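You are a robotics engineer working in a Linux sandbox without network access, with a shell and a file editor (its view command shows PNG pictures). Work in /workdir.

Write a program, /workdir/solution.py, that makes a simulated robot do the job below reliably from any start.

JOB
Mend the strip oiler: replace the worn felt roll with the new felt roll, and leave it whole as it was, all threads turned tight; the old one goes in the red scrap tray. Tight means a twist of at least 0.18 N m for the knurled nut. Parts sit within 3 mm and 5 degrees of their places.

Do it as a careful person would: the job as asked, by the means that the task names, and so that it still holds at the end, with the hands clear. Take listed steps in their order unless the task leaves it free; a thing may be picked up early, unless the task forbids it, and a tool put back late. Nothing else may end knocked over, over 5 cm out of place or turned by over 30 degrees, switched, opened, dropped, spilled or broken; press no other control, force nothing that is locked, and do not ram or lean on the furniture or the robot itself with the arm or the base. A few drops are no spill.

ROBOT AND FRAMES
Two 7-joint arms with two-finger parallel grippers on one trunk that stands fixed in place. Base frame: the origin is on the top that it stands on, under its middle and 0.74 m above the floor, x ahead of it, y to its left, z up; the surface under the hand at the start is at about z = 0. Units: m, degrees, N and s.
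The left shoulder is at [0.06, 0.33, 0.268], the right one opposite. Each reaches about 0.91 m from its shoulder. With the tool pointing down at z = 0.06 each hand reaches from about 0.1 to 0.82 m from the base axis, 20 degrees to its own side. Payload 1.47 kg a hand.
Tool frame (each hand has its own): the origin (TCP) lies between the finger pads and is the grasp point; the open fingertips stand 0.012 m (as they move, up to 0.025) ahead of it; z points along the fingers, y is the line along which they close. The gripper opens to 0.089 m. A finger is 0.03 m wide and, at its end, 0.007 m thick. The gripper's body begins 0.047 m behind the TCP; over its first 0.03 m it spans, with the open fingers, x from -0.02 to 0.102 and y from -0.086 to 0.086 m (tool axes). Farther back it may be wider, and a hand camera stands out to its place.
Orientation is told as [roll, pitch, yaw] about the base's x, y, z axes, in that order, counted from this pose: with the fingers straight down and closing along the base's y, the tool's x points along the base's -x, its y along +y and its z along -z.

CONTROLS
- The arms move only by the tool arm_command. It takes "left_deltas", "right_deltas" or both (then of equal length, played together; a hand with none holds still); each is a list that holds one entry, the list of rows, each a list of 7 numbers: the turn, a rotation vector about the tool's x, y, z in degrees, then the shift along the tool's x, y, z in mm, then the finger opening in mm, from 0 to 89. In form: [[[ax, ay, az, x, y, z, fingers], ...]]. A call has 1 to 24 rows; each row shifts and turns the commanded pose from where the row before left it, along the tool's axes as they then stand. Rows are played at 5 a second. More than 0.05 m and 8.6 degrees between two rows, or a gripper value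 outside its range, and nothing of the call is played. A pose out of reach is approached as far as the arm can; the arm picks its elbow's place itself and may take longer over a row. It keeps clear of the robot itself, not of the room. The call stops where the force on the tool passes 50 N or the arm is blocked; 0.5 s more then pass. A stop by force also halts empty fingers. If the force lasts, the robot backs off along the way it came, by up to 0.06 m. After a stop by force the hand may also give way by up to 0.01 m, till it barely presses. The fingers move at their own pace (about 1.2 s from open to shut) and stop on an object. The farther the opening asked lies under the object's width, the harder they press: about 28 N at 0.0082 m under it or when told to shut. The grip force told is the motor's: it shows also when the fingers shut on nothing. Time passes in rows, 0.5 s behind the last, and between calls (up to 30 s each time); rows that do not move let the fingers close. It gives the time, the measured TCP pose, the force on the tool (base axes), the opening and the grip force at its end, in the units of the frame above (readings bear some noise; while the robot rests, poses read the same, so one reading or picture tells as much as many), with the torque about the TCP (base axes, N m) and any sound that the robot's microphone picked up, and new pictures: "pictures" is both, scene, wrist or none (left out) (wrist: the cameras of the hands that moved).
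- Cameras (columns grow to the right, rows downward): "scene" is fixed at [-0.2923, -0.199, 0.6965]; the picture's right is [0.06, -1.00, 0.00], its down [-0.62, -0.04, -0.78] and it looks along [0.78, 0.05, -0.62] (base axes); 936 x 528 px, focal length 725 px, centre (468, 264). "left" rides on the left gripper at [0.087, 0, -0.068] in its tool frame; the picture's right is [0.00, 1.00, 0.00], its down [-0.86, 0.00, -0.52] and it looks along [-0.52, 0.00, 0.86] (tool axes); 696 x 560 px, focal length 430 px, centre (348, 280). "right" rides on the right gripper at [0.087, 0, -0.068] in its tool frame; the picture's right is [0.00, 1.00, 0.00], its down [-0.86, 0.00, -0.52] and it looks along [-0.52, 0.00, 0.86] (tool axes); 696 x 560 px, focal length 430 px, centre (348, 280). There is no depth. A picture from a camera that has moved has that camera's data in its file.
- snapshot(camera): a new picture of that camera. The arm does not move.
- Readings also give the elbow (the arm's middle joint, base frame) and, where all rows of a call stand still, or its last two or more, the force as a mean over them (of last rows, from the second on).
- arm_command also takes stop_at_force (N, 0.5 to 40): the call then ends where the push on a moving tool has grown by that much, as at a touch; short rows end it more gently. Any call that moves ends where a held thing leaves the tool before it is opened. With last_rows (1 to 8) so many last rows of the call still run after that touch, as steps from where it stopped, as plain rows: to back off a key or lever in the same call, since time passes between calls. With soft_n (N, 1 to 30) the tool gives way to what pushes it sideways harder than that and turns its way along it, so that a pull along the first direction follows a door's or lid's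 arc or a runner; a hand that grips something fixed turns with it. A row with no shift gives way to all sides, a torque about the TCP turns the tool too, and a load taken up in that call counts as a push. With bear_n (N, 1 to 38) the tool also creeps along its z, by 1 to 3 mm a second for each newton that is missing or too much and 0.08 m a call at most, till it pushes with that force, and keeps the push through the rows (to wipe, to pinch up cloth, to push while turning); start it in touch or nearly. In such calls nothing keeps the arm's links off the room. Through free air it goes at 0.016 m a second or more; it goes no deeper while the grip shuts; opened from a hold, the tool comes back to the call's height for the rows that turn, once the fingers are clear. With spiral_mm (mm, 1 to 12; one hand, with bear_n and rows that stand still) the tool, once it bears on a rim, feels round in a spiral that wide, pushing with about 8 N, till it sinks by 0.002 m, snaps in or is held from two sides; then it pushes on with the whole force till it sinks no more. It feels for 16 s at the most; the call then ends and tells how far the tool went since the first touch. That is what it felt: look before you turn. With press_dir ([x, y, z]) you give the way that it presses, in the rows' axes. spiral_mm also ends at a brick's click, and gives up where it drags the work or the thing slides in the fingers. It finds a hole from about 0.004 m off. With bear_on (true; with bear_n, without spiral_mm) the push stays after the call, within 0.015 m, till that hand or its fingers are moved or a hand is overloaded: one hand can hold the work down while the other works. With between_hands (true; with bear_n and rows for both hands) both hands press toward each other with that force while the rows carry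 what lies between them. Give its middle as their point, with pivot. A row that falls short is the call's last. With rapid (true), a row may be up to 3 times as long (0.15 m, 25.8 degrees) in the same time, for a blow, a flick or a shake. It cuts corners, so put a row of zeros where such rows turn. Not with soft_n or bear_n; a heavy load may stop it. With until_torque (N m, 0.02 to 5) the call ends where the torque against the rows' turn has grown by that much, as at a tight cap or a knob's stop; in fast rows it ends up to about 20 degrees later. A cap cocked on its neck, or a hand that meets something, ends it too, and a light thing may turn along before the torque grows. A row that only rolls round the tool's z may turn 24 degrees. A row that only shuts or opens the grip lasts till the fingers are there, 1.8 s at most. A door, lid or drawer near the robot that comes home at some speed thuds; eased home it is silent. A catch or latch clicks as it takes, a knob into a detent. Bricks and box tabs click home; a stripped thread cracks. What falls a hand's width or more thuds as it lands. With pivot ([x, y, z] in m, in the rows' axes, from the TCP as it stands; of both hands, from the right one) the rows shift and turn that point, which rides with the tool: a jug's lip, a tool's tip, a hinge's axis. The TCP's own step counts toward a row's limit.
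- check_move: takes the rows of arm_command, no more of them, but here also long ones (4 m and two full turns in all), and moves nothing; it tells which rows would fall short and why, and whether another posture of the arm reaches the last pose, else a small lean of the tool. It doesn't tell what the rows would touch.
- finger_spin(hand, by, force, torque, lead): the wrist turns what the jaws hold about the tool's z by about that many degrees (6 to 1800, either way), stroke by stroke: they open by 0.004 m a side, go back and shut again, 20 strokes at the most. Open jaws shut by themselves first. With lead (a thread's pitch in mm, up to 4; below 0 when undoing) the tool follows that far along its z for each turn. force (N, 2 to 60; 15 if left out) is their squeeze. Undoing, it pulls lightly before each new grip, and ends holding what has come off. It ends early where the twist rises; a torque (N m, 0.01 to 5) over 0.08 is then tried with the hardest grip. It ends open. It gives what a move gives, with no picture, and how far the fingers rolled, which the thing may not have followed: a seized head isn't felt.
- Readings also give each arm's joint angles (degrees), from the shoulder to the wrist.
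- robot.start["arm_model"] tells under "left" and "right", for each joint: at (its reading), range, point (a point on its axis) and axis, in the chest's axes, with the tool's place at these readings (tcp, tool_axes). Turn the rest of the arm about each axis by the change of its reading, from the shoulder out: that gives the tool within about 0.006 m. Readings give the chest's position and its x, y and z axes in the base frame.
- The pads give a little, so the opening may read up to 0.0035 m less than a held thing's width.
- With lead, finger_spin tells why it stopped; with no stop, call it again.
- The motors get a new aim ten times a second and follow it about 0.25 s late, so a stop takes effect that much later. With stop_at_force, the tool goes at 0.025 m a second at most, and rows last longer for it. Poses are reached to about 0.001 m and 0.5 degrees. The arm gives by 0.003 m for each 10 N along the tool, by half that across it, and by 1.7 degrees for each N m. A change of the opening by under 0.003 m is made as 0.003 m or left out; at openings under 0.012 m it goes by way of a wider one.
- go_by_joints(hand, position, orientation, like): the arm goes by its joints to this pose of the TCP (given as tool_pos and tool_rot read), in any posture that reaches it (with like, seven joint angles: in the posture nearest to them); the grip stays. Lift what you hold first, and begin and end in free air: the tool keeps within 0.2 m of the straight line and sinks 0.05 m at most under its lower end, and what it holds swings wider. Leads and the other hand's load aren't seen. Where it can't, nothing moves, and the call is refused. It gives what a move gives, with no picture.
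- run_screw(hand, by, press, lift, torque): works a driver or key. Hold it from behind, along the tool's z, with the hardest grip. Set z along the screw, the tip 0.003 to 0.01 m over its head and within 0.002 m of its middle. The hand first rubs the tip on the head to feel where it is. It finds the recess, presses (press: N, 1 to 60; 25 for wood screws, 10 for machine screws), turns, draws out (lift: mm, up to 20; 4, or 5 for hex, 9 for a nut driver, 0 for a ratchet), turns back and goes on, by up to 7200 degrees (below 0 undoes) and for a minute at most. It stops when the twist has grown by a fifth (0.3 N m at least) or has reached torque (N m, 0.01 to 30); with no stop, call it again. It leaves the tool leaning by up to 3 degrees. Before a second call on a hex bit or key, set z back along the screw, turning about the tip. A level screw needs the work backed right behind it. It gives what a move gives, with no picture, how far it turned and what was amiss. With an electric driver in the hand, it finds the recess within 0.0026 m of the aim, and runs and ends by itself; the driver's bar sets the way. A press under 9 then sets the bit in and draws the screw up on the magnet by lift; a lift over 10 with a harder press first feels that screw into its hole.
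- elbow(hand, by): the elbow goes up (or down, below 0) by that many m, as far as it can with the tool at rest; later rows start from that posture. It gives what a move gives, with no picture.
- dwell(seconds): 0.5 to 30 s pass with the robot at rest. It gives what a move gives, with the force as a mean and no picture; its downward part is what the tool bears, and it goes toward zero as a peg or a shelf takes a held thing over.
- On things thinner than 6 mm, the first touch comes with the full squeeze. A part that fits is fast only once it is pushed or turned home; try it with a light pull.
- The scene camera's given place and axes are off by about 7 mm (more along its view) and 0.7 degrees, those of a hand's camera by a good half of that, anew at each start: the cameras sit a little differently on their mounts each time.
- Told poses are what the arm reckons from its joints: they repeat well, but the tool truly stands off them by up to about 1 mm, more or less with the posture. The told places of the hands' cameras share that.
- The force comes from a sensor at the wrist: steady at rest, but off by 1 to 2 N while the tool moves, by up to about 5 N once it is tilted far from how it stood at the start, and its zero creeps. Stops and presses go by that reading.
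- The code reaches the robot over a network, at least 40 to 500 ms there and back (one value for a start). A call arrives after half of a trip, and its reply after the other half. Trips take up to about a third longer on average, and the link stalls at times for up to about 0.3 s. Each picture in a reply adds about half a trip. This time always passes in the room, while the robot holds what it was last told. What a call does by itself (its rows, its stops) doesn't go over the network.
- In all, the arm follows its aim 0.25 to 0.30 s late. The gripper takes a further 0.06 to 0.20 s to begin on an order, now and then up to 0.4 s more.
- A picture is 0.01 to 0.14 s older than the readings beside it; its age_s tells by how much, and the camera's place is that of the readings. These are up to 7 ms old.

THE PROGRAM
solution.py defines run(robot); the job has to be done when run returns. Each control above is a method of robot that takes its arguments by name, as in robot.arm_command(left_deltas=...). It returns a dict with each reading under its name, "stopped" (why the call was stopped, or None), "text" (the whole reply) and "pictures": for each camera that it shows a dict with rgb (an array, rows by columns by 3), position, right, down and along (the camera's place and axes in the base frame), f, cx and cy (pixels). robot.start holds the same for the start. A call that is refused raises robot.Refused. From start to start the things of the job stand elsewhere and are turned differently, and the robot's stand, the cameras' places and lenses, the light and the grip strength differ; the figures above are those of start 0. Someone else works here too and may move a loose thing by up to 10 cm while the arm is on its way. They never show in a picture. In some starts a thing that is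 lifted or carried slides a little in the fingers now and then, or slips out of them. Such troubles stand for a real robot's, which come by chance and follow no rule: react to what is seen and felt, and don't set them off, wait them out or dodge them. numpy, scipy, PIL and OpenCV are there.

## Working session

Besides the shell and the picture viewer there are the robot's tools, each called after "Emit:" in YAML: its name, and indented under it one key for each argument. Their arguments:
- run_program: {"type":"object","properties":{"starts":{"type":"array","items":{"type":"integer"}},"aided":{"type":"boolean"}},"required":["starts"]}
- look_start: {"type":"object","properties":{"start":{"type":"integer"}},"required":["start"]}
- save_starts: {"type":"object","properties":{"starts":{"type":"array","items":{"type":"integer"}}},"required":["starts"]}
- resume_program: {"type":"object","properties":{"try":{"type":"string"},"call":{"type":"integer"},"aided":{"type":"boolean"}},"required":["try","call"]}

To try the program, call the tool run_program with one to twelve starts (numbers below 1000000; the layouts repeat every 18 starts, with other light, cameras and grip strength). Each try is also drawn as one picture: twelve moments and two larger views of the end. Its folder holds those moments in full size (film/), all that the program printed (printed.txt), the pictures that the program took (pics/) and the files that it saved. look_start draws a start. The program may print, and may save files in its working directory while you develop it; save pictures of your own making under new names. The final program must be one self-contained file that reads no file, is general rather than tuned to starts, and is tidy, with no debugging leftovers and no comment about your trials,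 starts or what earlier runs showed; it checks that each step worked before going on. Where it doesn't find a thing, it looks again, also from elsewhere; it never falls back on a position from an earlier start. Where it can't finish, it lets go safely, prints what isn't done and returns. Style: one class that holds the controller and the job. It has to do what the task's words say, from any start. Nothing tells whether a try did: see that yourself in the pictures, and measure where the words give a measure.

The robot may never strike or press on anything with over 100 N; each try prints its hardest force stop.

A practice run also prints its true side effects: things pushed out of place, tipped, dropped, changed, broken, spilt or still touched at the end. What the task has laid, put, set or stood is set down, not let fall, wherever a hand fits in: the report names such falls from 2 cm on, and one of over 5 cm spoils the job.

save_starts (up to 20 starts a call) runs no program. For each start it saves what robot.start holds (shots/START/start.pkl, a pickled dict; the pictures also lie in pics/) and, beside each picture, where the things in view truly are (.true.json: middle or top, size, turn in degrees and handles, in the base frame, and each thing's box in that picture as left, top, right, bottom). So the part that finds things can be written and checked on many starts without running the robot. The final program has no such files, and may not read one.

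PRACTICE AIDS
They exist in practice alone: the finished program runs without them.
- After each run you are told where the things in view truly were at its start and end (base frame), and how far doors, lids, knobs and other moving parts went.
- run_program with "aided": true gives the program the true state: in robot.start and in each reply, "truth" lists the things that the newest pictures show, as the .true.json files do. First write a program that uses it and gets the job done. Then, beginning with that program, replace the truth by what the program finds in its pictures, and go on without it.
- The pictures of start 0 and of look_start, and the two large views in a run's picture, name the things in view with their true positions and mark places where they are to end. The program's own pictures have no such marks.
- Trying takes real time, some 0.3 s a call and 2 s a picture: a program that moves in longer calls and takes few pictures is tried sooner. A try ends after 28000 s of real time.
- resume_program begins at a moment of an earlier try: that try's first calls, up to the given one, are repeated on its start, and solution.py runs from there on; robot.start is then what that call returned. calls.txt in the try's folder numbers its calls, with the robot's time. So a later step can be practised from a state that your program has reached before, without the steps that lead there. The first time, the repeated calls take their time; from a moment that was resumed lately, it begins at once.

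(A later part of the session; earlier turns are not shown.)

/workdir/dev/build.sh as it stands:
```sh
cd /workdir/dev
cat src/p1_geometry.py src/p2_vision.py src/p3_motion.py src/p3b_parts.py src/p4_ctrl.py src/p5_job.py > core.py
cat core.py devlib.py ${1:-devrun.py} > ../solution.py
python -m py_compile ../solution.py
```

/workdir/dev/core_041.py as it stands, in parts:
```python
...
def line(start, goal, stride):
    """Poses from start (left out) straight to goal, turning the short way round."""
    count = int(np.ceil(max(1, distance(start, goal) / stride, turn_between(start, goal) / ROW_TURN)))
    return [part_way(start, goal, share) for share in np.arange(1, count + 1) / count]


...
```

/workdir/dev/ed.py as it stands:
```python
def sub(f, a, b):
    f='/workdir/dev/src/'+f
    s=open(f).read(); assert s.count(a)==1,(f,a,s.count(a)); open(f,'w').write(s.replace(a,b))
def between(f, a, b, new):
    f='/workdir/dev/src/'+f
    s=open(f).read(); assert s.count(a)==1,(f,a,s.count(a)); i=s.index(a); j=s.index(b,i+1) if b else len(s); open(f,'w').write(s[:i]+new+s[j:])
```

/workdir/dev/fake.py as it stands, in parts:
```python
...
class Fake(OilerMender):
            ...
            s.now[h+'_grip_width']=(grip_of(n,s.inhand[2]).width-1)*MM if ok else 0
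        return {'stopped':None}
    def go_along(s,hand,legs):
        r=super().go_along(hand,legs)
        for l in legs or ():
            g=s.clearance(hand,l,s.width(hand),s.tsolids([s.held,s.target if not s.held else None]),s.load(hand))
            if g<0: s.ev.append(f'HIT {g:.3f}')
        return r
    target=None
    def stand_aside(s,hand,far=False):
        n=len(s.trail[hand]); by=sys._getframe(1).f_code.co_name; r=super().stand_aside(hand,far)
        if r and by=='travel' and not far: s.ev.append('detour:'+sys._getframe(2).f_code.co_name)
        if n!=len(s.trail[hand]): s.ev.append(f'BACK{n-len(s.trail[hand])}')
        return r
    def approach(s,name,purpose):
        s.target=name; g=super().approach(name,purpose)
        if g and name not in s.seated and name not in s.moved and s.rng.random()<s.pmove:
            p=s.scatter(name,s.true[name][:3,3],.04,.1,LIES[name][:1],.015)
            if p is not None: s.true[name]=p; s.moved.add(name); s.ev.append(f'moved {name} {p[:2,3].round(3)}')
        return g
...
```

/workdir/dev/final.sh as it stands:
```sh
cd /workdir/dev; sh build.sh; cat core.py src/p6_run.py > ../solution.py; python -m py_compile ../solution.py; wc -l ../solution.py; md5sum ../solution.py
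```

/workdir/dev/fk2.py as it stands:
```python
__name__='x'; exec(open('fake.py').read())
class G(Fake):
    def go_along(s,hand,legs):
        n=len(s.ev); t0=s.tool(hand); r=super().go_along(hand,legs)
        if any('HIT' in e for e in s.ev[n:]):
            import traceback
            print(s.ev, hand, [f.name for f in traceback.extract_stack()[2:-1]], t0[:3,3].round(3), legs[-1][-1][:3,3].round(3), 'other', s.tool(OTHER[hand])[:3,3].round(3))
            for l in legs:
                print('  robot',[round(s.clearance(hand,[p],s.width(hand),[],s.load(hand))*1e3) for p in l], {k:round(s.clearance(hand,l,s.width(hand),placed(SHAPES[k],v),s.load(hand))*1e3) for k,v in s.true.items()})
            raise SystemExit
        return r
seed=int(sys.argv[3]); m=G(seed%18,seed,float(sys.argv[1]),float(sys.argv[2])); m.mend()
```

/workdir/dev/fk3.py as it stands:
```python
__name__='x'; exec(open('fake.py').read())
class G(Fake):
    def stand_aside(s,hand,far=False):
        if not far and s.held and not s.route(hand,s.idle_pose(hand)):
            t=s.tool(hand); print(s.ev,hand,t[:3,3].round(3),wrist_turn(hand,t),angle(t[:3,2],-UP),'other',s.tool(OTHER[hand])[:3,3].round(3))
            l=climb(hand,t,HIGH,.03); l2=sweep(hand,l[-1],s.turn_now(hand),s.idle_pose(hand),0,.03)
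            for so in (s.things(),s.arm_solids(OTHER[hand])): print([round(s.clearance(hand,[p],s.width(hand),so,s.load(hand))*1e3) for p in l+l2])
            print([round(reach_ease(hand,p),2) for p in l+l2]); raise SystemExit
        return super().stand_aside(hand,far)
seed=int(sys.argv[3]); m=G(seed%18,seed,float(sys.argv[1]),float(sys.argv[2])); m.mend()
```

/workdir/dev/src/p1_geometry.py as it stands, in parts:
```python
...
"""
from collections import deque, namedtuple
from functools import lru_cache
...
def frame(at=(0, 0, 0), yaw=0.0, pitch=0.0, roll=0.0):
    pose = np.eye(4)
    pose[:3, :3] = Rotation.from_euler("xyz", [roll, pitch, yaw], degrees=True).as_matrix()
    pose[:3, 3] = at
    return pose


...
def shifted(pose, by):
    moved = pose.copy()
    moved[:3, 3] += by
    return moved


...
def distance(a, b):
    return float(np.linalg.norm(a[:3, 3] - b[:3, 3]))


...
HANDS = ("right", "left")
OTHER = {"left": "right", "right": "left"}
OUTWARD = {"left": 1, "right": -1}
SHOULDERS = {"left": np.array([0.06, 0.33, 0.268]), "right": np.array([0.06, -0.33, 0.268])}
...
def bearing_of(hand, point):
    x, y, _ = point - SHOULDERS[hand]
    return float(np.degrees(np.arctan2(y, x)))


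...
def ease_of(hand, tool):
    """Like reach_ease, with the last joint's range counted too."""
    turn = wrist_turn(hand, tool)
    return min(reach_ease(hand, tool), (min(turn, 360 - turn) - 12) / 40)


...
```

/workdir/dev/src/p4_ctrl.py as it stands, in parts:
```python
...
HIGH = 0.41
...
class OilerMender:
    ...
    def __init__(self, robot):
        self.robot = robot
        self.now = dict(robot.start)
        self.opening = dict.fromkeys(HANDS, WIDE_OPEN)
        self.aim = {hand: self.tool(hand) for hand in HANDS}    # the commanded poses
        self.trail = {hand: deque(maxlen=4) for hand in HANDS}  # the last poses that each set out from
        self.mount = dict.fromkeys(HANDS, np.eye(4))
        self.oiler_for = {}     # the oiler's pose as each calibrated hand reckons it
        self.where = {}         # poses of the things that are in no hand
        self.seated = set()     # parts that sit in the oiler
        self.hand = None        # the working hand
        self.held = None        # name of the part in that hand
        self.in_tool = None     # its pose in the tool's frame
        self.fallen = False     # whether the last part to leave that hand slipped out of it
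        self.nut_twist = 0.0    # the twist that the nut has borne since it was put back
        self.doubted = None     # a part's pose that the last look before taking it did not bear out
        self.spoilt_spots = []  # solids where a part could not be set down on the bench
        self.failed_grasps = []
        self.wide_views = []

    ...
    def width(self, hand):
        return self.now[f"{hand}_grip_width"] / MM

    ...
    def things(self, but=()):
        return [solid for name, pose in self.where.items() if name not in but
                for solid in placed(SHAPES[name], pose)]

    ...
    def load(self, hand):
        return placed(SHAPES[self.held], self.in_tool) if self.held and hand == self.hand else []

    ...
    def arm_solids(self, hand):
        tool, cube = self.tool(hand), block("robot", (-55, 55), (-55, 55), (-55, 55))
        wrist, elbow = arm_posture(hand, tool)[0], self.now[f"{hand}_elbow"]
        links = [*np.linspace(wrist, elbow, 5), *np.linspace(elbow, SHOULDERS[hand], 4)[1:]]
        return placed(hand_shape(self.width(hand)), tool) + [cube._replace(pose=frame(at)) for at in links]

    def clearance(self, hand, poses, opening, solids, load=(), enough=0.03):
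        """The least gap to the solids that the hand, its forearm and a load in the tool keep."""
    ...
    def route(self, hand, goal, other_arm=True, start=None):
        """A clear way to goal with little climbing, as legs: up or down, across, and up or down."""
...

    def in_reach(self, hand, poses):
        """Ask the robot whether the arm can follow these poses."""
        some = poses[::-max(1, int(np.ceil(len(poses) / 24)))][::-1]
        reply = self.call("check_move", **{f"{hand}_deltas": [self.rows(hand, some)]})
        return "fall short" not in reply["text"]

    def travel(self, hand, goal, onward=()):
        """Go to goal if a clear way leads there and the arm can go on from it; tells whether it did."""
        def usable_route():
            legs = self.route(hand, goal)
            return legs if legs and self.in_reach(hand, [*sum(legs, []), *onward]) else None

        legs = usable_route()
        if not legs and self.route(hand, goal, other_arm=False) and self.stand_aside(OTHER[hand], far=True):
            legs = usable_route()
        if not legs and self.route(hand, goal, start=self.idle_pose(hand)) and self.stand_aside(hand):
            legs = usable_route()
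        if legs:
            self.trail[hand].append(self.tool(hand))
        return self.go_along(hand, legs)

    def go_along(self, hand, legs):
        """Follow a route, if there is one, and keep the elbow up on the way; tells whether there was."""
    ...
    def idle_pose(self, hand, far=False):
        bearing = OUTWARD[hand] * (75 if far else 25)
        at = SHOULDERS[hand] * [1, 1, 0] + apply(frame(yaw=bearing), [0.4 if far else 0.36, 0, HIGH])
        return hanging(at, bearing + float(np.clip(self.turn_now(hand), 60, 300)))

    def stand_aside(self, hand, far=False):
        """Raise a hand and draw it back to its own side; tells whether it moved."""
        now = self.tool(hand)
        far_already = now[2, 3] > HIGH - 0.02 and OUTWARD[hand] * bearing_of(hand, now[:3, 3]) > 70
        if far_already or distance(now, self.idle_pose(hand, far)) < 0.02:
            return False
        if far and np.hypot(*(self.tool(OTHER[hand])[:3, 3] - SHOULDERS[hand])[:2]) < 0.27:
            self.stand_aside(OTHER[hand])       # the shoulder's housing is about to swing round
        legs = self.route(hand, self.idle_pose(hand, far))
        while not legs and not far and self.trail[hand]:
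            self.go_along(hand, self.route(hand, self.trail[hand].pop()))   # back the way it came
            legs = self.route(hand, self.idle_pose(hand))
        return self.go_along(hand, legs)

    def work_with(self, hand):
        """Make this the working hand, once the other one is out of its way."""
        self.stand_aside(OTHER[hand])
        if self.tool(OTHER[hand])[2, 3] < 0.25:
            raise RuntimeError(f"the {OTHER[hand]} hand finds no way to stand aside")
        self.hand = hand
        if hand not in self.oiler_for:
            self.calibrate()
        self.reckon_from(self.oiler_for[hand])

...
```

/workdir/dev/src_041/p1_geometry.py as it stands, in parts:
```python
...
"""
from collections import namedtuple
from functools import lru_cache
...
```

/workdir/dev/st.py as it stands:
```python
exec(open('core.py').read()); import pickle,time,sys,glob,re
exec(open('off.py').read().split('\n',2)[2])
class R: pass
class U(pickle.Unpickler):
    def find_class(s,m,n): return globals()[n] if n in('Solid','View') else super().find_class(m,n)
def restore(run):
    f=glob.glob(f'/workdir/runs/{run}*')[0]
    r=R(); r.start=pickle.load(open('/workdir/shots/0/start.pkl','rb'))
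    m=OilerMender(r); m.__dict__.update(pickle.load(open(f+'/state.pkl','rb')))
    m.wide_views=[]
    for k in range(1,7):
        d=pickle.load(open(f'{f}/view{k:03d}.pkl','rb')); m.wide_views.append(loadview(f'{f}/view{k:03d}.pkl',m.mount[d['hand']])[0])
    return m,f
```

Emit:
run_program:
  starts: [3,5,10,16]
  aided: true

```text
start 3: the program ran to its end; ended at 990 s after 402 calls; force stops 0; side effects: none; picture: runs/042_start3/film.png
truly, at the start (base frame, m): new felt roll middle [0.499, -0.205, 0.018], turned -16.0 degrees; oiler bridge middle [0.508, -0.084, 0.114], turned 176.0 degrees; knurled nut middle [0.458, -0.08, 0.108], turned 176.0 degrees; worn felt roll middle [0.508, -0.084, 0.069], turned 176.0 degrees; scrap top [0.41, 0.032, 0.004], turned -145.0 degrees; red scrap tray middle [0.41, 0.032, 0.015], turned -145.0 degrees; leaflet middle [0.603, -0.333, 0.133], turned 176.0 degrees
truly, at the end (base frame, m): 
Trouble: the worn roll slipped out of the fingers.
Trouble: the new roll slipped out of the fingers.
Trouble: the bridge slipped out of the fingers.
Trouble: the nut slipped out of the fingers.
The oiler is mended; its nut bears 0.28 N m.

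start 5: the program ran to its end; ended at 1298 s after 447 calls; force stops 0; side effects: none; picture: runs/042_start5/film.png
truly, at the start (base frame, m): new felt roll middle [0.235, 0.011, 0.018], turned -98.0 degrees; oiler bridge middle [0.351, -0.175, 0.114], turned -41.0 degrees; knurled nut middle [0.389, -0.207, 0.108], turned -41.0 degrees; worn felt roll middle [0.351, -0.175, 0.069], turned -41.0 degrees; scrap top [0.392, -0.408, 0.004], turned -53.0 degrees; leaflet middle [0.491, 0.011, 0.133], turned -42.0 degrees; red scrap tray middle [0.392, -0.408, 0.015], turned -53.0 degrees; roll rest middle [0.171, -0.047, 0.017], turned -41.0 degrees
truly, at the end (base frame, m): new felt roll middle [0.352, -0.176, 0.069], turned 139.0 degrees; oiler bridge middle [0.351, -0.175, 0.114], turned -41.0 degrees; knurled nut middle [0.389, -0.207, 0.108], turned 19.0 degrees; worn felt roll middle [0.391, -0.41, 0.022], turned -53.0 degrees; scrap top [0.392, -0.408, 0.004], turned -53.0 degrees; red scrap tray middle [0.392, -0.408, 0.015], turned -53.0 degrees
Trouble: the worn roll slipped out of the fingers.
Trouble: the new roll seems to have moved.
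Trouble: the new roll slipped out of the fingers.
Trouble: the bridge slipped out of the fingers.
Trouble: the nut slipped out of the fingers.
The oiler is mended; its nut bears 0.28 N m.

start 10: the program ran to its end; ended at 1069 s after 398 calls; force stops 0; side effects: none; picture: runs/042_start10/film.png
truly, at the start (base frame, m): new felt roll middle [0.579, 0.092, 0.018], turned -86.0 degrees; oiler bridge middle [0.517, -0.008, 0.114], turned -175.0 degrees; knurled nut middle [0.467, -0.013, 0.108], turned -175.0 degrees; worn felt roll middle [0.517, -0.008, 0.069], turned -175.0 degrees; leaflet middle [0.616, -0.163, 0.133], turned -166.0 degrees; red scrap tray middle [0.234, 0.019, 0.015], turned -176.0 degrees
truly, at the end (base frame, m): new felt roll middle [0.518, -0.008, 0.069], turned -175.0 degrees; oiler bridge middle [0.517, -0.008, 0.114], turned -175.0 degrees; knurled nut middle [0.467, -0.013, 0.108], turned -56.0 degrees; worn felt roll middle [0.234, 0.014, 0.022], turned -176.0 degrees; scrap top [0.234, 0.019, 0.004], turned -176.0 degrees
Trouble: the worn roll slipped out of the fingers.
Trouble: the new roll slipped out of the fingers.
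Trouble: the bridge slipped out of the fingers.
Trouble: the nut slipped out of the fingers.
The oiler is mended; its nut bears 0.30 N m.

start 16: the program ran to its end; ended at 1417 s after 497 calls; force stops 0; side effects: none; picture: runs/042_start16/film.png
truly, at the start (base frame, m): new felt roll middle [0.206, -0.094, 0.018], turned 0.0 degrees; oiler bridge middle [0.325, -0.151, 0.114], turned -48.0 degrees; knurled nut middle [0.359, -0.188, 0.108], turned -48.0 degrees; worn felt roll middle [0.325, -0.151, 0.069], turned -48.0 degrees; scrap top [0.482, -0.395, 0.004], turned -68.0 degrees; leaflet middle [0.466, -0.052, 0.133], turned -47.0 degrees; red scrap tray middle [0.482, -0.395, 0.015], turned -68.0 degrees; roll rest middle [0.164, -0.001, 0.017], turned -48.0 degrees
truly, at the end (base frame, m): new felt roll middle [0.325, -0.15, 0.069], turned 132.0 degrees; oiler bridge middle [0.325, -0.15, 0.114], turned -48.0 degrees; knurled nut middle [0.359, -0.188, 0.108], turned -34.0 degrees; worn felt roll middle [0.486, -0.391, 0.022], turned -38.0 degrees; scrap top [0.481, -0.394, 0.004], turned -68.0 degrees; red scrap tray middle [0.481, -0.394, 0.015], turned -68.0 degrees
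Trouble: the worn roll slipped out of the fingers.
Trouble: the new roll slipped out of the fingers.
Trouble: the bridge seems to have moved.
Trouble: the bridge slipped out of the fingers.
Trouble: the nut slipped out of the fingers.
The oiler is mended; its nut bears 0.27 N m.
```

View /workdir/runs/042_start3/film.png

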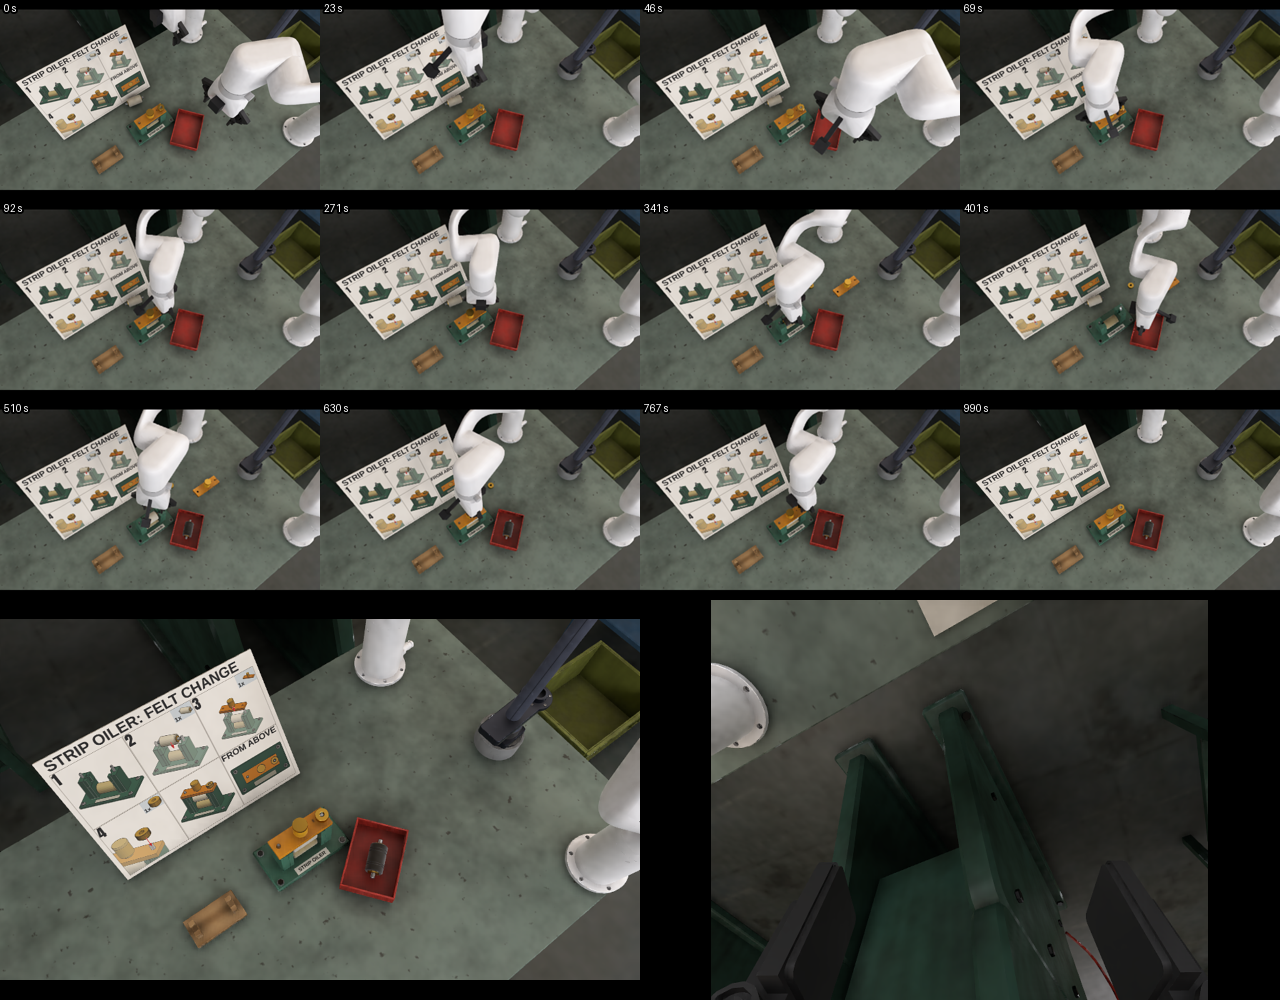

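```bash
cd /workdir/dev; for s in 3 5 10 16; do grep -E "STAGED|TRUTH (worn|new|oiler|knur)|^>> take|HEIGHT|TWIST" ../runs/042_start$s/log.txt | awk '/STAGED/{p=1} p' | sed 's/^ *//; s/  */ /g; s/felt //; s/>> //' | paste -sd'|' | cut -c1-1000; echo; done; wc -l f1.txt; grep -E "FAIL|HIT|REFUSED|BACK|\{" f1.txt | cut -c1-380 | tail -n +5
```

```text
!! STAGED DROP worn roll|take worn roll|HEIGHT worn roll tray True -0.0|TRUTH worn roll [0.409, 0.036, 0.022] -144.0 6|take new roll|!! STAGED DROP new roll|take new roll|HEIGHT new roll seat True -0.2|take bridge|!! STAGED DROP bridge|take bridge|HEIGHT bridge seat True 0.2|take nut|!! STAGED DROP nut|take nut|HEIGHT nut seat True 1.6|TWIST 0.28

!! STAGED DROP worn roll|take worn roll|HEIGHT worn roll tray True -0.0|TRUTH new roll [0.218, 0.048, 0.018] -57.0 131|take new roll|TRUTH new roll [0.213, 0.068, 0.018] -38.0 172|TRUTH new roll [0.233, 0.133, 0.018] -33.0 18|take new roll|!! STAGED DROP new roll|take new roll|HEIGHT new roll seat True -0.1|take bridge|!! STAGED DROP bridge|take bridge|HEIGHT bridge seat True 0.5|take nut|!! STAGED DROP nut|take nut|TRUTH knurled nut [0.389, -0.208, 0.12] 107.0 0|HEIGHT nut seat True 0.9|TRUTH knurled nut [0.389, -0.207, 0.111] -80.0 0|TRUTH knurled nut [0.389, -0.207, 0.108] 59.0 0|TWIST 0.28

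!! STAGED DROP worn roll|take worn roll|HEIGHT worn roll tray True 1.5|TRUTH worn roll [0.234, 0.014, 0.022] -176.0 7|take new roll|!! STAGED DROP new roll|take new roll|HEIGHT new roll seat True 0.3|take bridge|!! STAGED DROP bridge|take bridge|HEIGHT bridge seat True -0.1|take nut|!! STAGED DROP nut|take nut|TRUTH knurled nut [0.466, -0.012, 0.121] 145.0 0|HEIGHT nut seat True 0.4|TRUTH knurled nut [0.467, -0.013, 0.112] 8.0 0|TRUTH knurled nut [0.467, -0.013, 0.109] -172.0 0|TWIST 0.3

!! STAGED DROP worn roll|take worn roll|HEIGHT worn roll tray True -0.0|TRUTH worn roll [0.486, -0.391, 0.022] -38.0 28|take new roll|!! STAGED DROP new roll|take new roll|HEIGHT new roll seat True -0.2|TRUTH oiler bridge [0.307, -0.522, 0.024] 131.0 0|take bridge|TRUTH oiler bridge [0.311, -0.568, 0.024] 131.0 0|take bridge|!! STAGED DROP bridge|take bridge|HEIGHT bridge seat True -0.0|take nut|!! STAGED DROP nut|take nut|TRUTH knurled nut [0.359, -0.188, 0.12] 1.0 0|HEIGHT nut seat True 0.5|TRUTH knurled nut [0.359, -0.188, 0.112] 161.0 0|TRUTH knurled nut [0.359, -0.188, 0.109] 1.0 0|TWIST 0.27

66 f1.txt
540 0 ok 437 143s ['drop nut [ 0.332 -0.197] 90', 'drop nut [ 0.421 -0.29 ] 180', 'drop bridge [ 0.325 -0.351] 99', 'HIT -0.049', 'moved bridge [ 0.28  -0.386]', 'HIT -0.039', 'moved nut [ 0.398 -0.306]'] 
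556 16 FAIL 1401 80s ['drop nut [ 0.703 -0.201] 180', 'detour:approach', 'BACK19', 'drop nut [ 0.903 -0.393] 0'] {'the nut is not to be seen.': 14}
558 0 ok 612 265s ['drop bridge [ 0.352 -0.042] 99', 'detour:look_around', 'drop nut [ 0.309 -0.312] 180', 'drop nut [ 0.097 -0.143] 90', 'BACK19', 'drop nut [ 0.169 -0.024] 180', 'detour:look_around', 'drop nut [ 0.181 -0.094] 180', 'moved nut [ 0.349 -0.225]'] 
```

```bash
cd /workdir/dev; pkill -f fake.py; timeout 570 python3 fk2.py .15 .04 540 | cut -c1-600 & timeout 570 python3 fk3.py .15 .04 558 | tail -4; wait
```

```text
['drop bridge [ 0.352 -0.042] 99', 'drop nut [ 0.309 -0.312] 180', 'drop nut [ 0.097 -0.143] 90'] left [ 0.096 -0.139  0.076] 230.04224844872766 7.999999999999981 other [ 0.386 -0.482  0.41 ]
[21, 18, 14, 7, 7, 7, 7, 7, 7, 7, 21, 30, 30, 30, 30, 30, 30, 30, 30, 30, 30, 30, 30, 30, 30, 30, 30, 30, 30, 30, 30, 30, 30, 30, 30, 30, 30, 30, 30, 30, 30, 30, 30, 30]
[21, 18, 14, 7, 7, 7, 7, 7, 7, 7, 21, 30, 30, 30, 30, 30, 30, 30, 30, 30, 30, 30, 30, 30, 30, 30, 30, 30, 30, 30, 30, 30, 30, 30, 30, 30, 30, 30, 30, 30, 30, 30, 30, 30]
[1.0, 1.0, 1.0, 1.0, 1.0, 1.0, 1.0, 1.0, 1.0, 1.0, 1.0, 1.0, 0.96, 1.0, 1.0, 1.0, 1.0, 1.0, 1.0, 1.0, 1.0, 1.0, 1.0, 1.0, 1.0, 1.0, 1.0, 1.0, 1.0, 1.0, 1.0, 1.0, 1.0, 1.0, 1.0, 1.0, 1.0, 1.0, 1.0, 1.0, 1.0, 1.0, 1.0, 1.0]
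Trouble: the nut slipped out of the fingers.
Trouble: the nut slipped out of the fingers.
Trouble: the bridge slipped out of the fingers.
Trouble: the bridge seems to have moved.
Trouble: the nut seems to have moved.
The oiler is mended; its nut bears 0.30 N m.
```

```bash
cd /workdir/dev; python3 - <<'E'
from ed import *
sub('p4_ctrl.py','''        self.trail = {hand: deque(maxlen=4) for hand in HANDS}  # the last poses that each set out from
''','')
sub('p1_geometry.py','import deque, namedtuple','import namedtuple')
sub('p4_ctrl.py','''        if legs:
            self.trail[hand].append(self.tool(hand))
''','')
between('p4_ctrl.py','''        now = self.tool(hand)
        far_already''','    def work_with(','''        now, goal = self.tool(hand), self.idle_pose(hand, far)
        far_already = now[2, 3] > HIGH - 0.02 and OUTWARD[hand] * bearing_of(hand, now[:3, 3]) > 70
        if far_already or distance(now, goal) < 0.02:
            return False
        if far and np.hypot(*(self.tool(OTHER[hand])[:3, 3] - SHOULDERS[hand])[:2]) < 0.27:
            self.stand_aside(OTHER[hand])       # the shoulder's housing is about to swing round
        return self.go_along(hand, self.route(hand, goal) or self.way_out(hand, goal))

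''')
sub('p4_ctrl.py','''    def in_reach(self''','''    def way_out(self, hand, goal):
        """A route to goal that begins with a step back or aside, for a hand in a tight corner."""
        tool, obstacles = self.tool(hand), self.things() + self.arm_solids(OTHER[hand])
        ways = [-tool[:3, 2], *(frame(yaw=yaw)[:3, 0] for yaw in range(0, 360, 45))]
        for length, way in product((0.04, 0.1), ways):
            leg = line(tool, shifted(tool, length * way), 0.01)
            gap = self.clearance(hand, leg, self.width(hand), obstacles, self.load(hand))
            legs = gap > 0.002 and ease_of(hand, leg[-1]) > 0 and self.route(hand, goal, start=leg[-1])
            if legs:
                return [leg, *legs]
        return None

    def in_reach(self''')
s=open('fake.py').read()
s=s.replace("n=len(s.trail[hand]); by","by").replace("        if n!=len(s.trail[hand]): s.ev.append(f'BACK{n-len(s.trail[hand])}')\n","")
s=s.replace("    target=None\n","""    target=None
    def way_out(s,*a):
        r=super().way_out(*a); s.ev.append('wayout' if r else 'NOWAY'); return r
""")
open('fake.py','w').write(s)
E
sh build.sh; CORE=core_041.py timeout 570 python3 fk2.py .15 .04 540 | tail -4| cut -c1-500 & timeout 570 python3 fake.py .15 .04 "[535,558]"; wait
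```

```text
Trouble: the bridge slipped out of the fingers.
['drop nut [ 0.332 -0.197] 90', 'drop nut [ 0.421 -0.29 ] 180', 'drop bridge [ 0.325 -0.351] 99', 'HIT -0.049'] left ['persist', 'move', 'approach', 'approach', 'travel'] [0.386 0.482 0.41 ] [ 0.278 -0.348  0.075] other [ 0.164 -0.716  0.41 ]
  robot [30, 30, 30, 30, 30, 30, 30, 30, 30, 30, 30, 30, 30, 30, 30, 30, 30, 30, 30, 30, 30, 30, 30, 30, 30, 30, 30, 30, 30, 30, 30, 30, 30, 30, 30, 30, 30] {'tray': 30, 'rest': 30, 'leaflet': 30, 'new roll': 30, 'worn roll': 30, 'nut': 30, 'bridge': 30, 'oiler': 30}
  robot [30, 28, 4, -4, -12, -13, -12, -17, -26, -36, -43, -49] {'tray': -49, 'rest': -49, 'leaflet': -49, 'new roll': -49, 'worn roll': -49, 'nut': -49, 'bridge': -49, 'oiler': -49}
535 13 ok 512 179s ['drop nut [ 0.478 -0.22 ] 180', 'drop nut [ 0.493 -0.181] 0', 'moved nut [ 0.417 -0.16 ]', 'drop nut [ 0.402 -0.146] 90', 'drop nut [ 0.427 -0.236] 90', 'detour:approach', 'drop nut [0.345 0.184] 0', 'wayout', 'detour:carry'] 
558 0 ok 471 147s ['drop bridge [ 0.352 -0.042] 99', 'detour:look_around', 'drop nut [ 0.309 -0.312] 180', 'drop nut [ 0.097 -0.143] 90', 'wayout', 'drop nut [ 0.128 -0.139] 180', 'wayout', 'detour:look_around', 'drop nut [ 0.109 -0.13 ] 0', 'detour:look_around'] 
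```

```bash
cd /workdir/dev; sh final.sh; cp -r src src_043; cp ../solution.py final_043.py; cp core.py core_043.py; awk 'length>110' ../solution.py | wc -l; (CORE=core_043.py nohup nice python3 fake.py 0.3 0.04 "range(700,808)" > f1.txt 2>&1 &)
```

```text
1693 ../solution.py
9683f8f7b15c1082e5d74e6bba4dcaf6  ../solution.py
0
```

Emit:
run_program:
  starts: [129,133,134,135,136,137,138,139,141,142,143]

```text
start 129: the program ran to its end; ended at 949 s after 324 calls; force stops 0; side effects: none; picture: runs/043_start129/film.png
truly, at the start (base frame, m): new felt roll middle [0.499, -0.205, 0.018], turned -16.0 degrees; oiler bridge middle [0.508, -0.083, 0.114], turned 176.0 degrees; knurled nut middle [0.458, -0.08, 0.108], turned 176.0 degrees; worn felt roll middle [0.508, -0.083, 0.069], turned 176.0 degrees; scrap top [0.41, 0.032, 0.004], turned -145.0 degrees; leaflet middle [0.603, -0.333, 0.133], turned 176.0 degrees; red scrap tray middle [0.41, 0.032, 0.015], turned -145.0 degrees
truly, at the end (base frame, m): new felt roll middle [0.507, -0.083, 0.069], turned -4.0 degrees; oiler bridge middle [0.508, -0.083, 0.114], turned 176.0 degrees; knurled nut middle [0.458, -0.08, 0.108], turned -9.0 degrees; worn felt roll middle [0.41, 0.033, 0.022], turned 155.0 degrees; scrap top [0.411, 0.032, 0.004], turned -145.0 degrees; leaflet middle [0.603, -0.333, 0.133], turned 176.0 degrees
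Trouble: the worn roll slipped out of the fingers.
Trouble: the bridge slipped out of the fingers.
The oiler is mended; its nut bears 0.28 N m.

start 133: the program ran to its end; ended at 788 s after 260 calls; force stops 0; side effects: none; picture: runs/043_start133/film.png
truly, at the start (base frame, m): new felt roll middle [0.338, -0.008, 0.018], turned 23.0 degrees; oiler bridge middle [0.393, -0.134, 0.114], turned -33.0 degrees; knurled nut middle [0.435, -0.161, 0.108], turned -33.0 degrees; worn felt roll middle [0.393, -0.134, 0.069], turned -33.0 degrees; scrap top [0.581, -0.327, 0.004], turned -14.0 degrees; leaflet middle [0.542, 0.061, 0.133], turned -33.0 degrees; roll rest middle [0.198, -0.032, 0.017], turned -33.0 degrees; red scrap tray middle [0.581, -0.327, 0.015], turned -14.0 degrees
truly, at the end (base frame, m): new felt roll middle [0.393, -0.134, 0.069], turned 147.0 degrees; oiler bridge middle [0.393, -0.135, 0.114], turned -33.0 degrees; knurled nut middle [0.435, -0.161, 0.108], turned 68.0 degrees; worn felt roll middle [0.58, -0.328, 0.022], turned -104.0 degrees; scrap top [0.581, -0.327, 0.004], turned -14.0 degrees
The oiler is mended; its nut bears 0.28 N m.

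start 134: the program ran to its end; ended at 750 s after 262 calls; force stops 0; side effects: none; picture: runs/043_start134/film.png
truly, at the start (base frame, m): new felt roll middle [0.191, -0.038, 0.023], turned 15.0 degrees; oiler bridge middle [0.406, -0.137, 0.114], turned -40.0 degrees; knurled nut middle [0.444, -0.169, 0.108], turned -40.0 degrees; worn felt roll middle [0.406, -0.137, 0.069], turned -40.0 degrees; scrap top [0.496, -0.305, 0.004], turned -57.0 degrees; leaflet middle [0.582, -0.064, 0.133], turned -46.0 degrees; red scrap tray middle [0.496, -0.305, 0.015], turned -57.0 degrees
truly, at the end (base frame, m): new felt roll middle [0.406, -0.136, 0.069], turned 140.0 degrees; oiler bridge middle [0.406, -0.137, 0.114], turned -40.0 degrees; knurled nut middle [0.444, -0.169, 0.108], turned 136.0 degrees; worn felt roll middle [0.497, -0.306, 0.022], turned 124.0 degrees; scrap top [0.496, -0.305, 0.004], turned -57.0 degrees
The oiler is mended; its nut bears 0.32 N m.

start 135: the program ran to its end; ended at 1451 s after 575 calls; force stops 0; side effects: none; picture: runs/043_start135/film.png
truly, at the start (base frame, m): new felt roll middle [0.206, 0.055, 0.018], turned 90.0 degrees; oiler bridge middle [0.33, 0.05, 0.114], turned -143.0 degrees; knurled nut middle [0.29, 0.02, 0.108], turned -143.0 degrees; worn felt roll middle [0.33, 0.05, 0.069], turned -143.0 degrees; scrap top [0.111, -0.117, 0.004], turned -165.0 degrees; leaflet middle [0.54, -0.041, 0.133], turned -141.0 degrees; roll rest middle [0.494, 0.198, 0.017], turned -143.0 degrees; red scrap tray middle [0.111, -0.117, 0.015], turned -165.0 degrees
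truly, at the end (base frame, m): new felt roll middle [0.329, 0.05, 0.069], turned 37.0 degrees; oiler bridge middle [0.33, 0.05, 0.114], turned -143.0 degrees; knurled nut middle [0.29, 0.02, 0.108], turned -128.0 degrees; worn felt roll middle [0.111, -0.116, 0.022], turned -105.0 degrees; scrap top [0.111, -0.116, 0.004], turned -165.0 degrees
Trouble: the bridge slipped out of the fingers.
Trouble: the new roll slipped out of the fingers.
Trouble: the nut slipped out of the fingers.
The oiler is mended; its nut bears 0.27 N m.

start 136: the program ran to its end; ended at 871 s after 322 calls; force stops 0; side effects: none; picture: runs/043_start136/film.png
truly, at the start (base frame, m): new felt roll middle [0.579, 0.092, 0.018], turned -86.0 degrees; oiler bridge middle [0.517, -0.008, 0.114], turned -175.0 degrees; knurled nut middle [0.467, -0.013, 0.108], turned -175.0 degrees; worn felt roll middle [0.517, -0.008, 0.069], turned -175.0 degrees; scrap top [0.234, 0.019, 0.004], turned -176.0 degrees; leaflet middle [0.616, -0.163, 0.133], turned -166.0 degrees; red scrap tray middle [0.234, 0.019, 0.015], turned -176.0 degrees
truly, at the end (base frame, m): new felt roll middle [0.517, -0.008, 0.069], turned -175.0 degrees; oiler bridge middle [0.517, -0.008, 0.114], turned -175.0 degrees; knurled nut middle [0.467, -0.013, 0.108], turned 55.0 degrees; worn felt roll middle [0.234, 0.019, 0.022], turned -176.0 degrees; scrap top [0.234, 0.019, 0.004], turned -176.0 degrees
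Trouble: the bridge slipped out of the fingers.
Trouble: the nut seems to have moved.
The oiler is mended; its nut bears 0.33 N m.

start 137: the program ran to its end; ended at 840 s after 265 calls; force stops 0; side effects: none; picture: runs/043_start137/film.png
truly, at the start (base frame, m): new felt roll middle [0.216, -0.109, 0.018], turned 146.0 degrees; oiler bridge middle [0.359, -0.12, 0.114], turned -36.0 degrees; knurled nut middle [0.399, -0.15, 0.108], turned -36.0 degrees; worn felt roll middle [0.359, -0.12, 0.069], turned -36.0 degrees; scrap top [0.597, -0.232, 0.004], turned -20.0 degrees; leaflet middle [0.389, 0.061, 0.133], turned -32.0 degrees; red scrap tray middle [0.597, -0.232, 0.015], turned -20.0 degrees; roll rest middle [0.17, -0.006, 0.017], turned -36.0 degrees
truly, at the end (base frame, m): new felt roll middle [0.358, -0.12, 0.069], turned -37.0 degrees; oiler bridge middle [0.359, -0.12, 0.114], turned -36.0 degrees; knurled nut middle [0.399, -0.15, 0.108], turned 85.0 degrees; worn felt roll middle [0.596, -0.233, 0.022], turned -110.0 degrees; scrap top [0.597, -0.232, 0.004], turned -20.0 degrees
The oiler is mended; its nut bears 0.28 N m.

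start 138: the program ran to its end; ended at 793 s after 261 calls; force stops 0; side effects: none; picture: runs/043_start138/film.png
truly, at the start (base frame, m): new felt roll middle [0.174, 0.101, 0.018], turned -53.0 degrees; oiler bridge middle [0.303, -0.136, 0.114], turned -53.0 degrees; knurled nut middle [0.333, -0.176, 0.108], turned -53.0 degrees; worn felt roll middle [0.303, -0.136, 0.069], turned -53.0 degrees; scrap top [0.359, -0.392, 0.004], turned -26.0 degrees; red scrap tray middle [0.359, -0.392, 0.015], turned -26.0 degrees; leaflet middle [0.51, -0.066, 0.133], turned -57.0 degrees; roll rest middle [0.154, 0.027, 0.017], turned -53.0 degrees
truly, at the end (base frame, m): new felt roll middle [0.303, -0.136, 0.069], turned -53.0 degrees; oiler bridge middle [0.303, -0.137, 0.114], turned -53.0 degrees; knurled nut middle [0.333, -0.176, 0.108], turned -120.0 degrees; worn felt roll middle [0.359, -0.392, 0.022], turned -116.0 degrees; scrap top [0.359, -0.392, 0.004], turned -26.0 degrees; red scrap tray middle [0.359, -0.392, 0.015], turned -26.0 degrees
The oiler is mended; its nut bears 0.30 N m.

start 139: the program ran to its end; ended at 1056 s after 390 calls; force stops 0; side effects: none; picture: runs/043_start139/film.png
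truly, at the start (base frame, m): new felt roll middle [0.215, 0.122, 0.018], turned 69.0 degrees; oiler bridge middle [0.315, -0.076, 0.114], turned -43.0 degrees; knurled nut middle [0.352, -0.11, 0.108], turned -43.0 degrees; worn felt roll middle [0.315, -0.076, 0.069], turned -43.0 degrees; scrap top [0.346, -0.272, 0.004], turned -66.0 degrees; leaflet middle [0.49, 0.009, 0.133], turned -48.0 degrees; roll rest middle [0.14, 0.059, 0.017], turned -43.0 degrees; red scrap tray middle [0.346, -0.272, 0.015], turned -66.0 degrees
truly, at the end (base frame, m): new felt roll middle [0.315, -0.076, 0.069], turned 137.0 degrees; oiler bridge middle [0.316, -0.076, 0.114], turned -43.0 degrees; knurled nut middle [0.352, -0.11, 0.108], turned 64.0 degrees; worn felt roll middle [0.345, -0.272, 0.022], turned 114.0 degrees; scrap top [0.346, -0.272, 0.004], turned -66.0 degrees
Trouble: the nut slipped out of the fingers.
Trouble: the bridge slipped out of the fingers.
The oiler is mended; its nut bears 0.27 N m.

start 141: the program ran to its end; ended at 761 s after 252 calls; force stops 0; side effects: none; picture: runs/043_start141/film.png
truly, at the start (base frame, m): new felt roll middle [0.612, 0.018, 0.018], turned -166.0 degrees; oiler bridge middle [0.521, 0.078, 0.114], turned -167.0 degrees; knurled nut middle [0.472, 0.067, 0.108], turned -167.0 degrees; worn felt roll middle [0.521, 0.078, 0.069], turned -167.0 degrees; scrap top [0.331, 0.159, 0.004], turned 163.0 degrees; leaflet middle [0.565, -0.124, 0.133], turned -166.0 degrees; red scrap tray middle [0.331, 0.159, 0.015], turned 163.0 degrees
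truly, at the end (base frame, m): new felt roll middle [0.52, 0.078, 0.069], turned 13.0 degrees; oiler bridge middle [0.521, 0.078, 0.114], turned -167.0 degrees; knurled nut middle [0.472, 0.067, 0.108], turned 23.0 degrees; worn felt roll middle [0.331, 0.16, 0.022], turned 163.0 degrees; scrap top [0.331, 0.159, 0.004], turned 163.0 degrees
The oiler is mended; its nut bears 0.26 N m.

start 142: the program ran to its end; ended at 753 s after 261 calls; force stops 0; side effects: none; picture: runs/043_start142/film.png
truly, at the start (base frame, m): new felt roll middle [0.206, -0.094, 0.018], turned 0.0 degrees; oiler bridge middle [0.325, -0.151, 0.114], turned -48.0 degrees; knurled nut middle [0.359, -0.188, 0.108], turned -48.0 degrees; worn felt roll middle [0.325, -0.151, 0.069], turned -48.0 degrees; scrap top [0.482, -0.395, 0.004], turned -68.0 degrees; leaflet middle [0.466, -0.052, 0.133], turned -47.0 degrees; red scrap tray middle [0.482, -0.395, 0.015], turned -68.0 degrees
truly, at the end (base frame, m): new felt roll middle [0.326, -0.152, 0.069], turned -48.0 degrees; oiler bridge middle [0.326, -0.15, 0.114], turned -48.0 degrees; knurled nut middle [0.359, -0.188, 0.108], turned -47.0 degrees; worn felt roll middle [0.479, -0.394, 0.022], turned -69.0 degrees; scrap top [0.482, -0.395, 0.004], turned -68.0 degrees; red scrap tray middle [0.482, -0.395, 0.015], turned -68.0 degrees
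The oiler is mended; its nut bears 0.28 N m.

start 143: the program ran to its end; ended at 936 s after 294 calls; force stops 0; side effects: none; picture: runs/043_start143/film.png
truly, at the start (base frame, m): new felt roll middle [0.453, -0.096, 0.018], turned 169.0 degrees; oiler bridge middle [0.373, -0.179, 0.114], turned -49.0 degrees; knurled nut middle [0.406, -0.216, 0.108], turned -49.0 degrees; worn felt roll middle [0.373, -0.179, 0.069], turned -49.0 degrees; scrap top [0.375, -0.393, 0.004], turned -16.0 degrees; red scrap tray middle [0.375, -0.393, 0.015], turned -16.0 degrees; leaflet middle [0.576, -0.046, 0.133], turned -47.0 degrees; roll rest middle [0.213, -0.026, 0.017], turned -49.0 degrees
truly, at the end (base frame, m): new felt roll middle [0.372, -0.178, 0.069], turned -49.0 degrees; oiler bridge middle [0.373, -0.179, 0.114], turned -49.0 degrees; knurled nut middle [0.406, -0.216, 0.108], turned -55.0 degrees; worn felt roll middle [0.375, -0.393, 0.022], turned -16.0 degrees; scrap top [0.376, -0.393, 0.004], turned -16.0 degrees; red scrap tray middle [0.376, -0.393, 0.015], turned -16.0 degrees
Trouble: the bridge seems to have moved.
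The oiler is mended; its nut bears 0.30 N m.
```

```bash
cd /workdir/dev; cat > ends.py <<'E'
import cv2,glob,sys,numpy as np
ims=[]
for f in sorted(glob.glob(f'/workdir/runs/{sys.argv[1]}_*/film.png')):
    im=cv2.resize(cv2.imread(f)[620:980,:640],(512,288)); cv2.putText(im,f.split('/')[-2],(5,280),0,.6,(0,255,255),2); ims.append(im)
while len(ims)%3: ims.append(ims[0]*0)
cv2.imwrite(f'/workdir/view/ends_{sys.argv[1]}.png',np.vstack([np.hstack(ims[k:k+3]) for k in range(0,len(ims),3)]))
E
python3 ends.py 043; wc -l f1.txt; grep -E "FAIL|HIT|REFUSED|NOWAY|\{" f1.txt | cut -c1-420
```

```text
18 f1.txt
```

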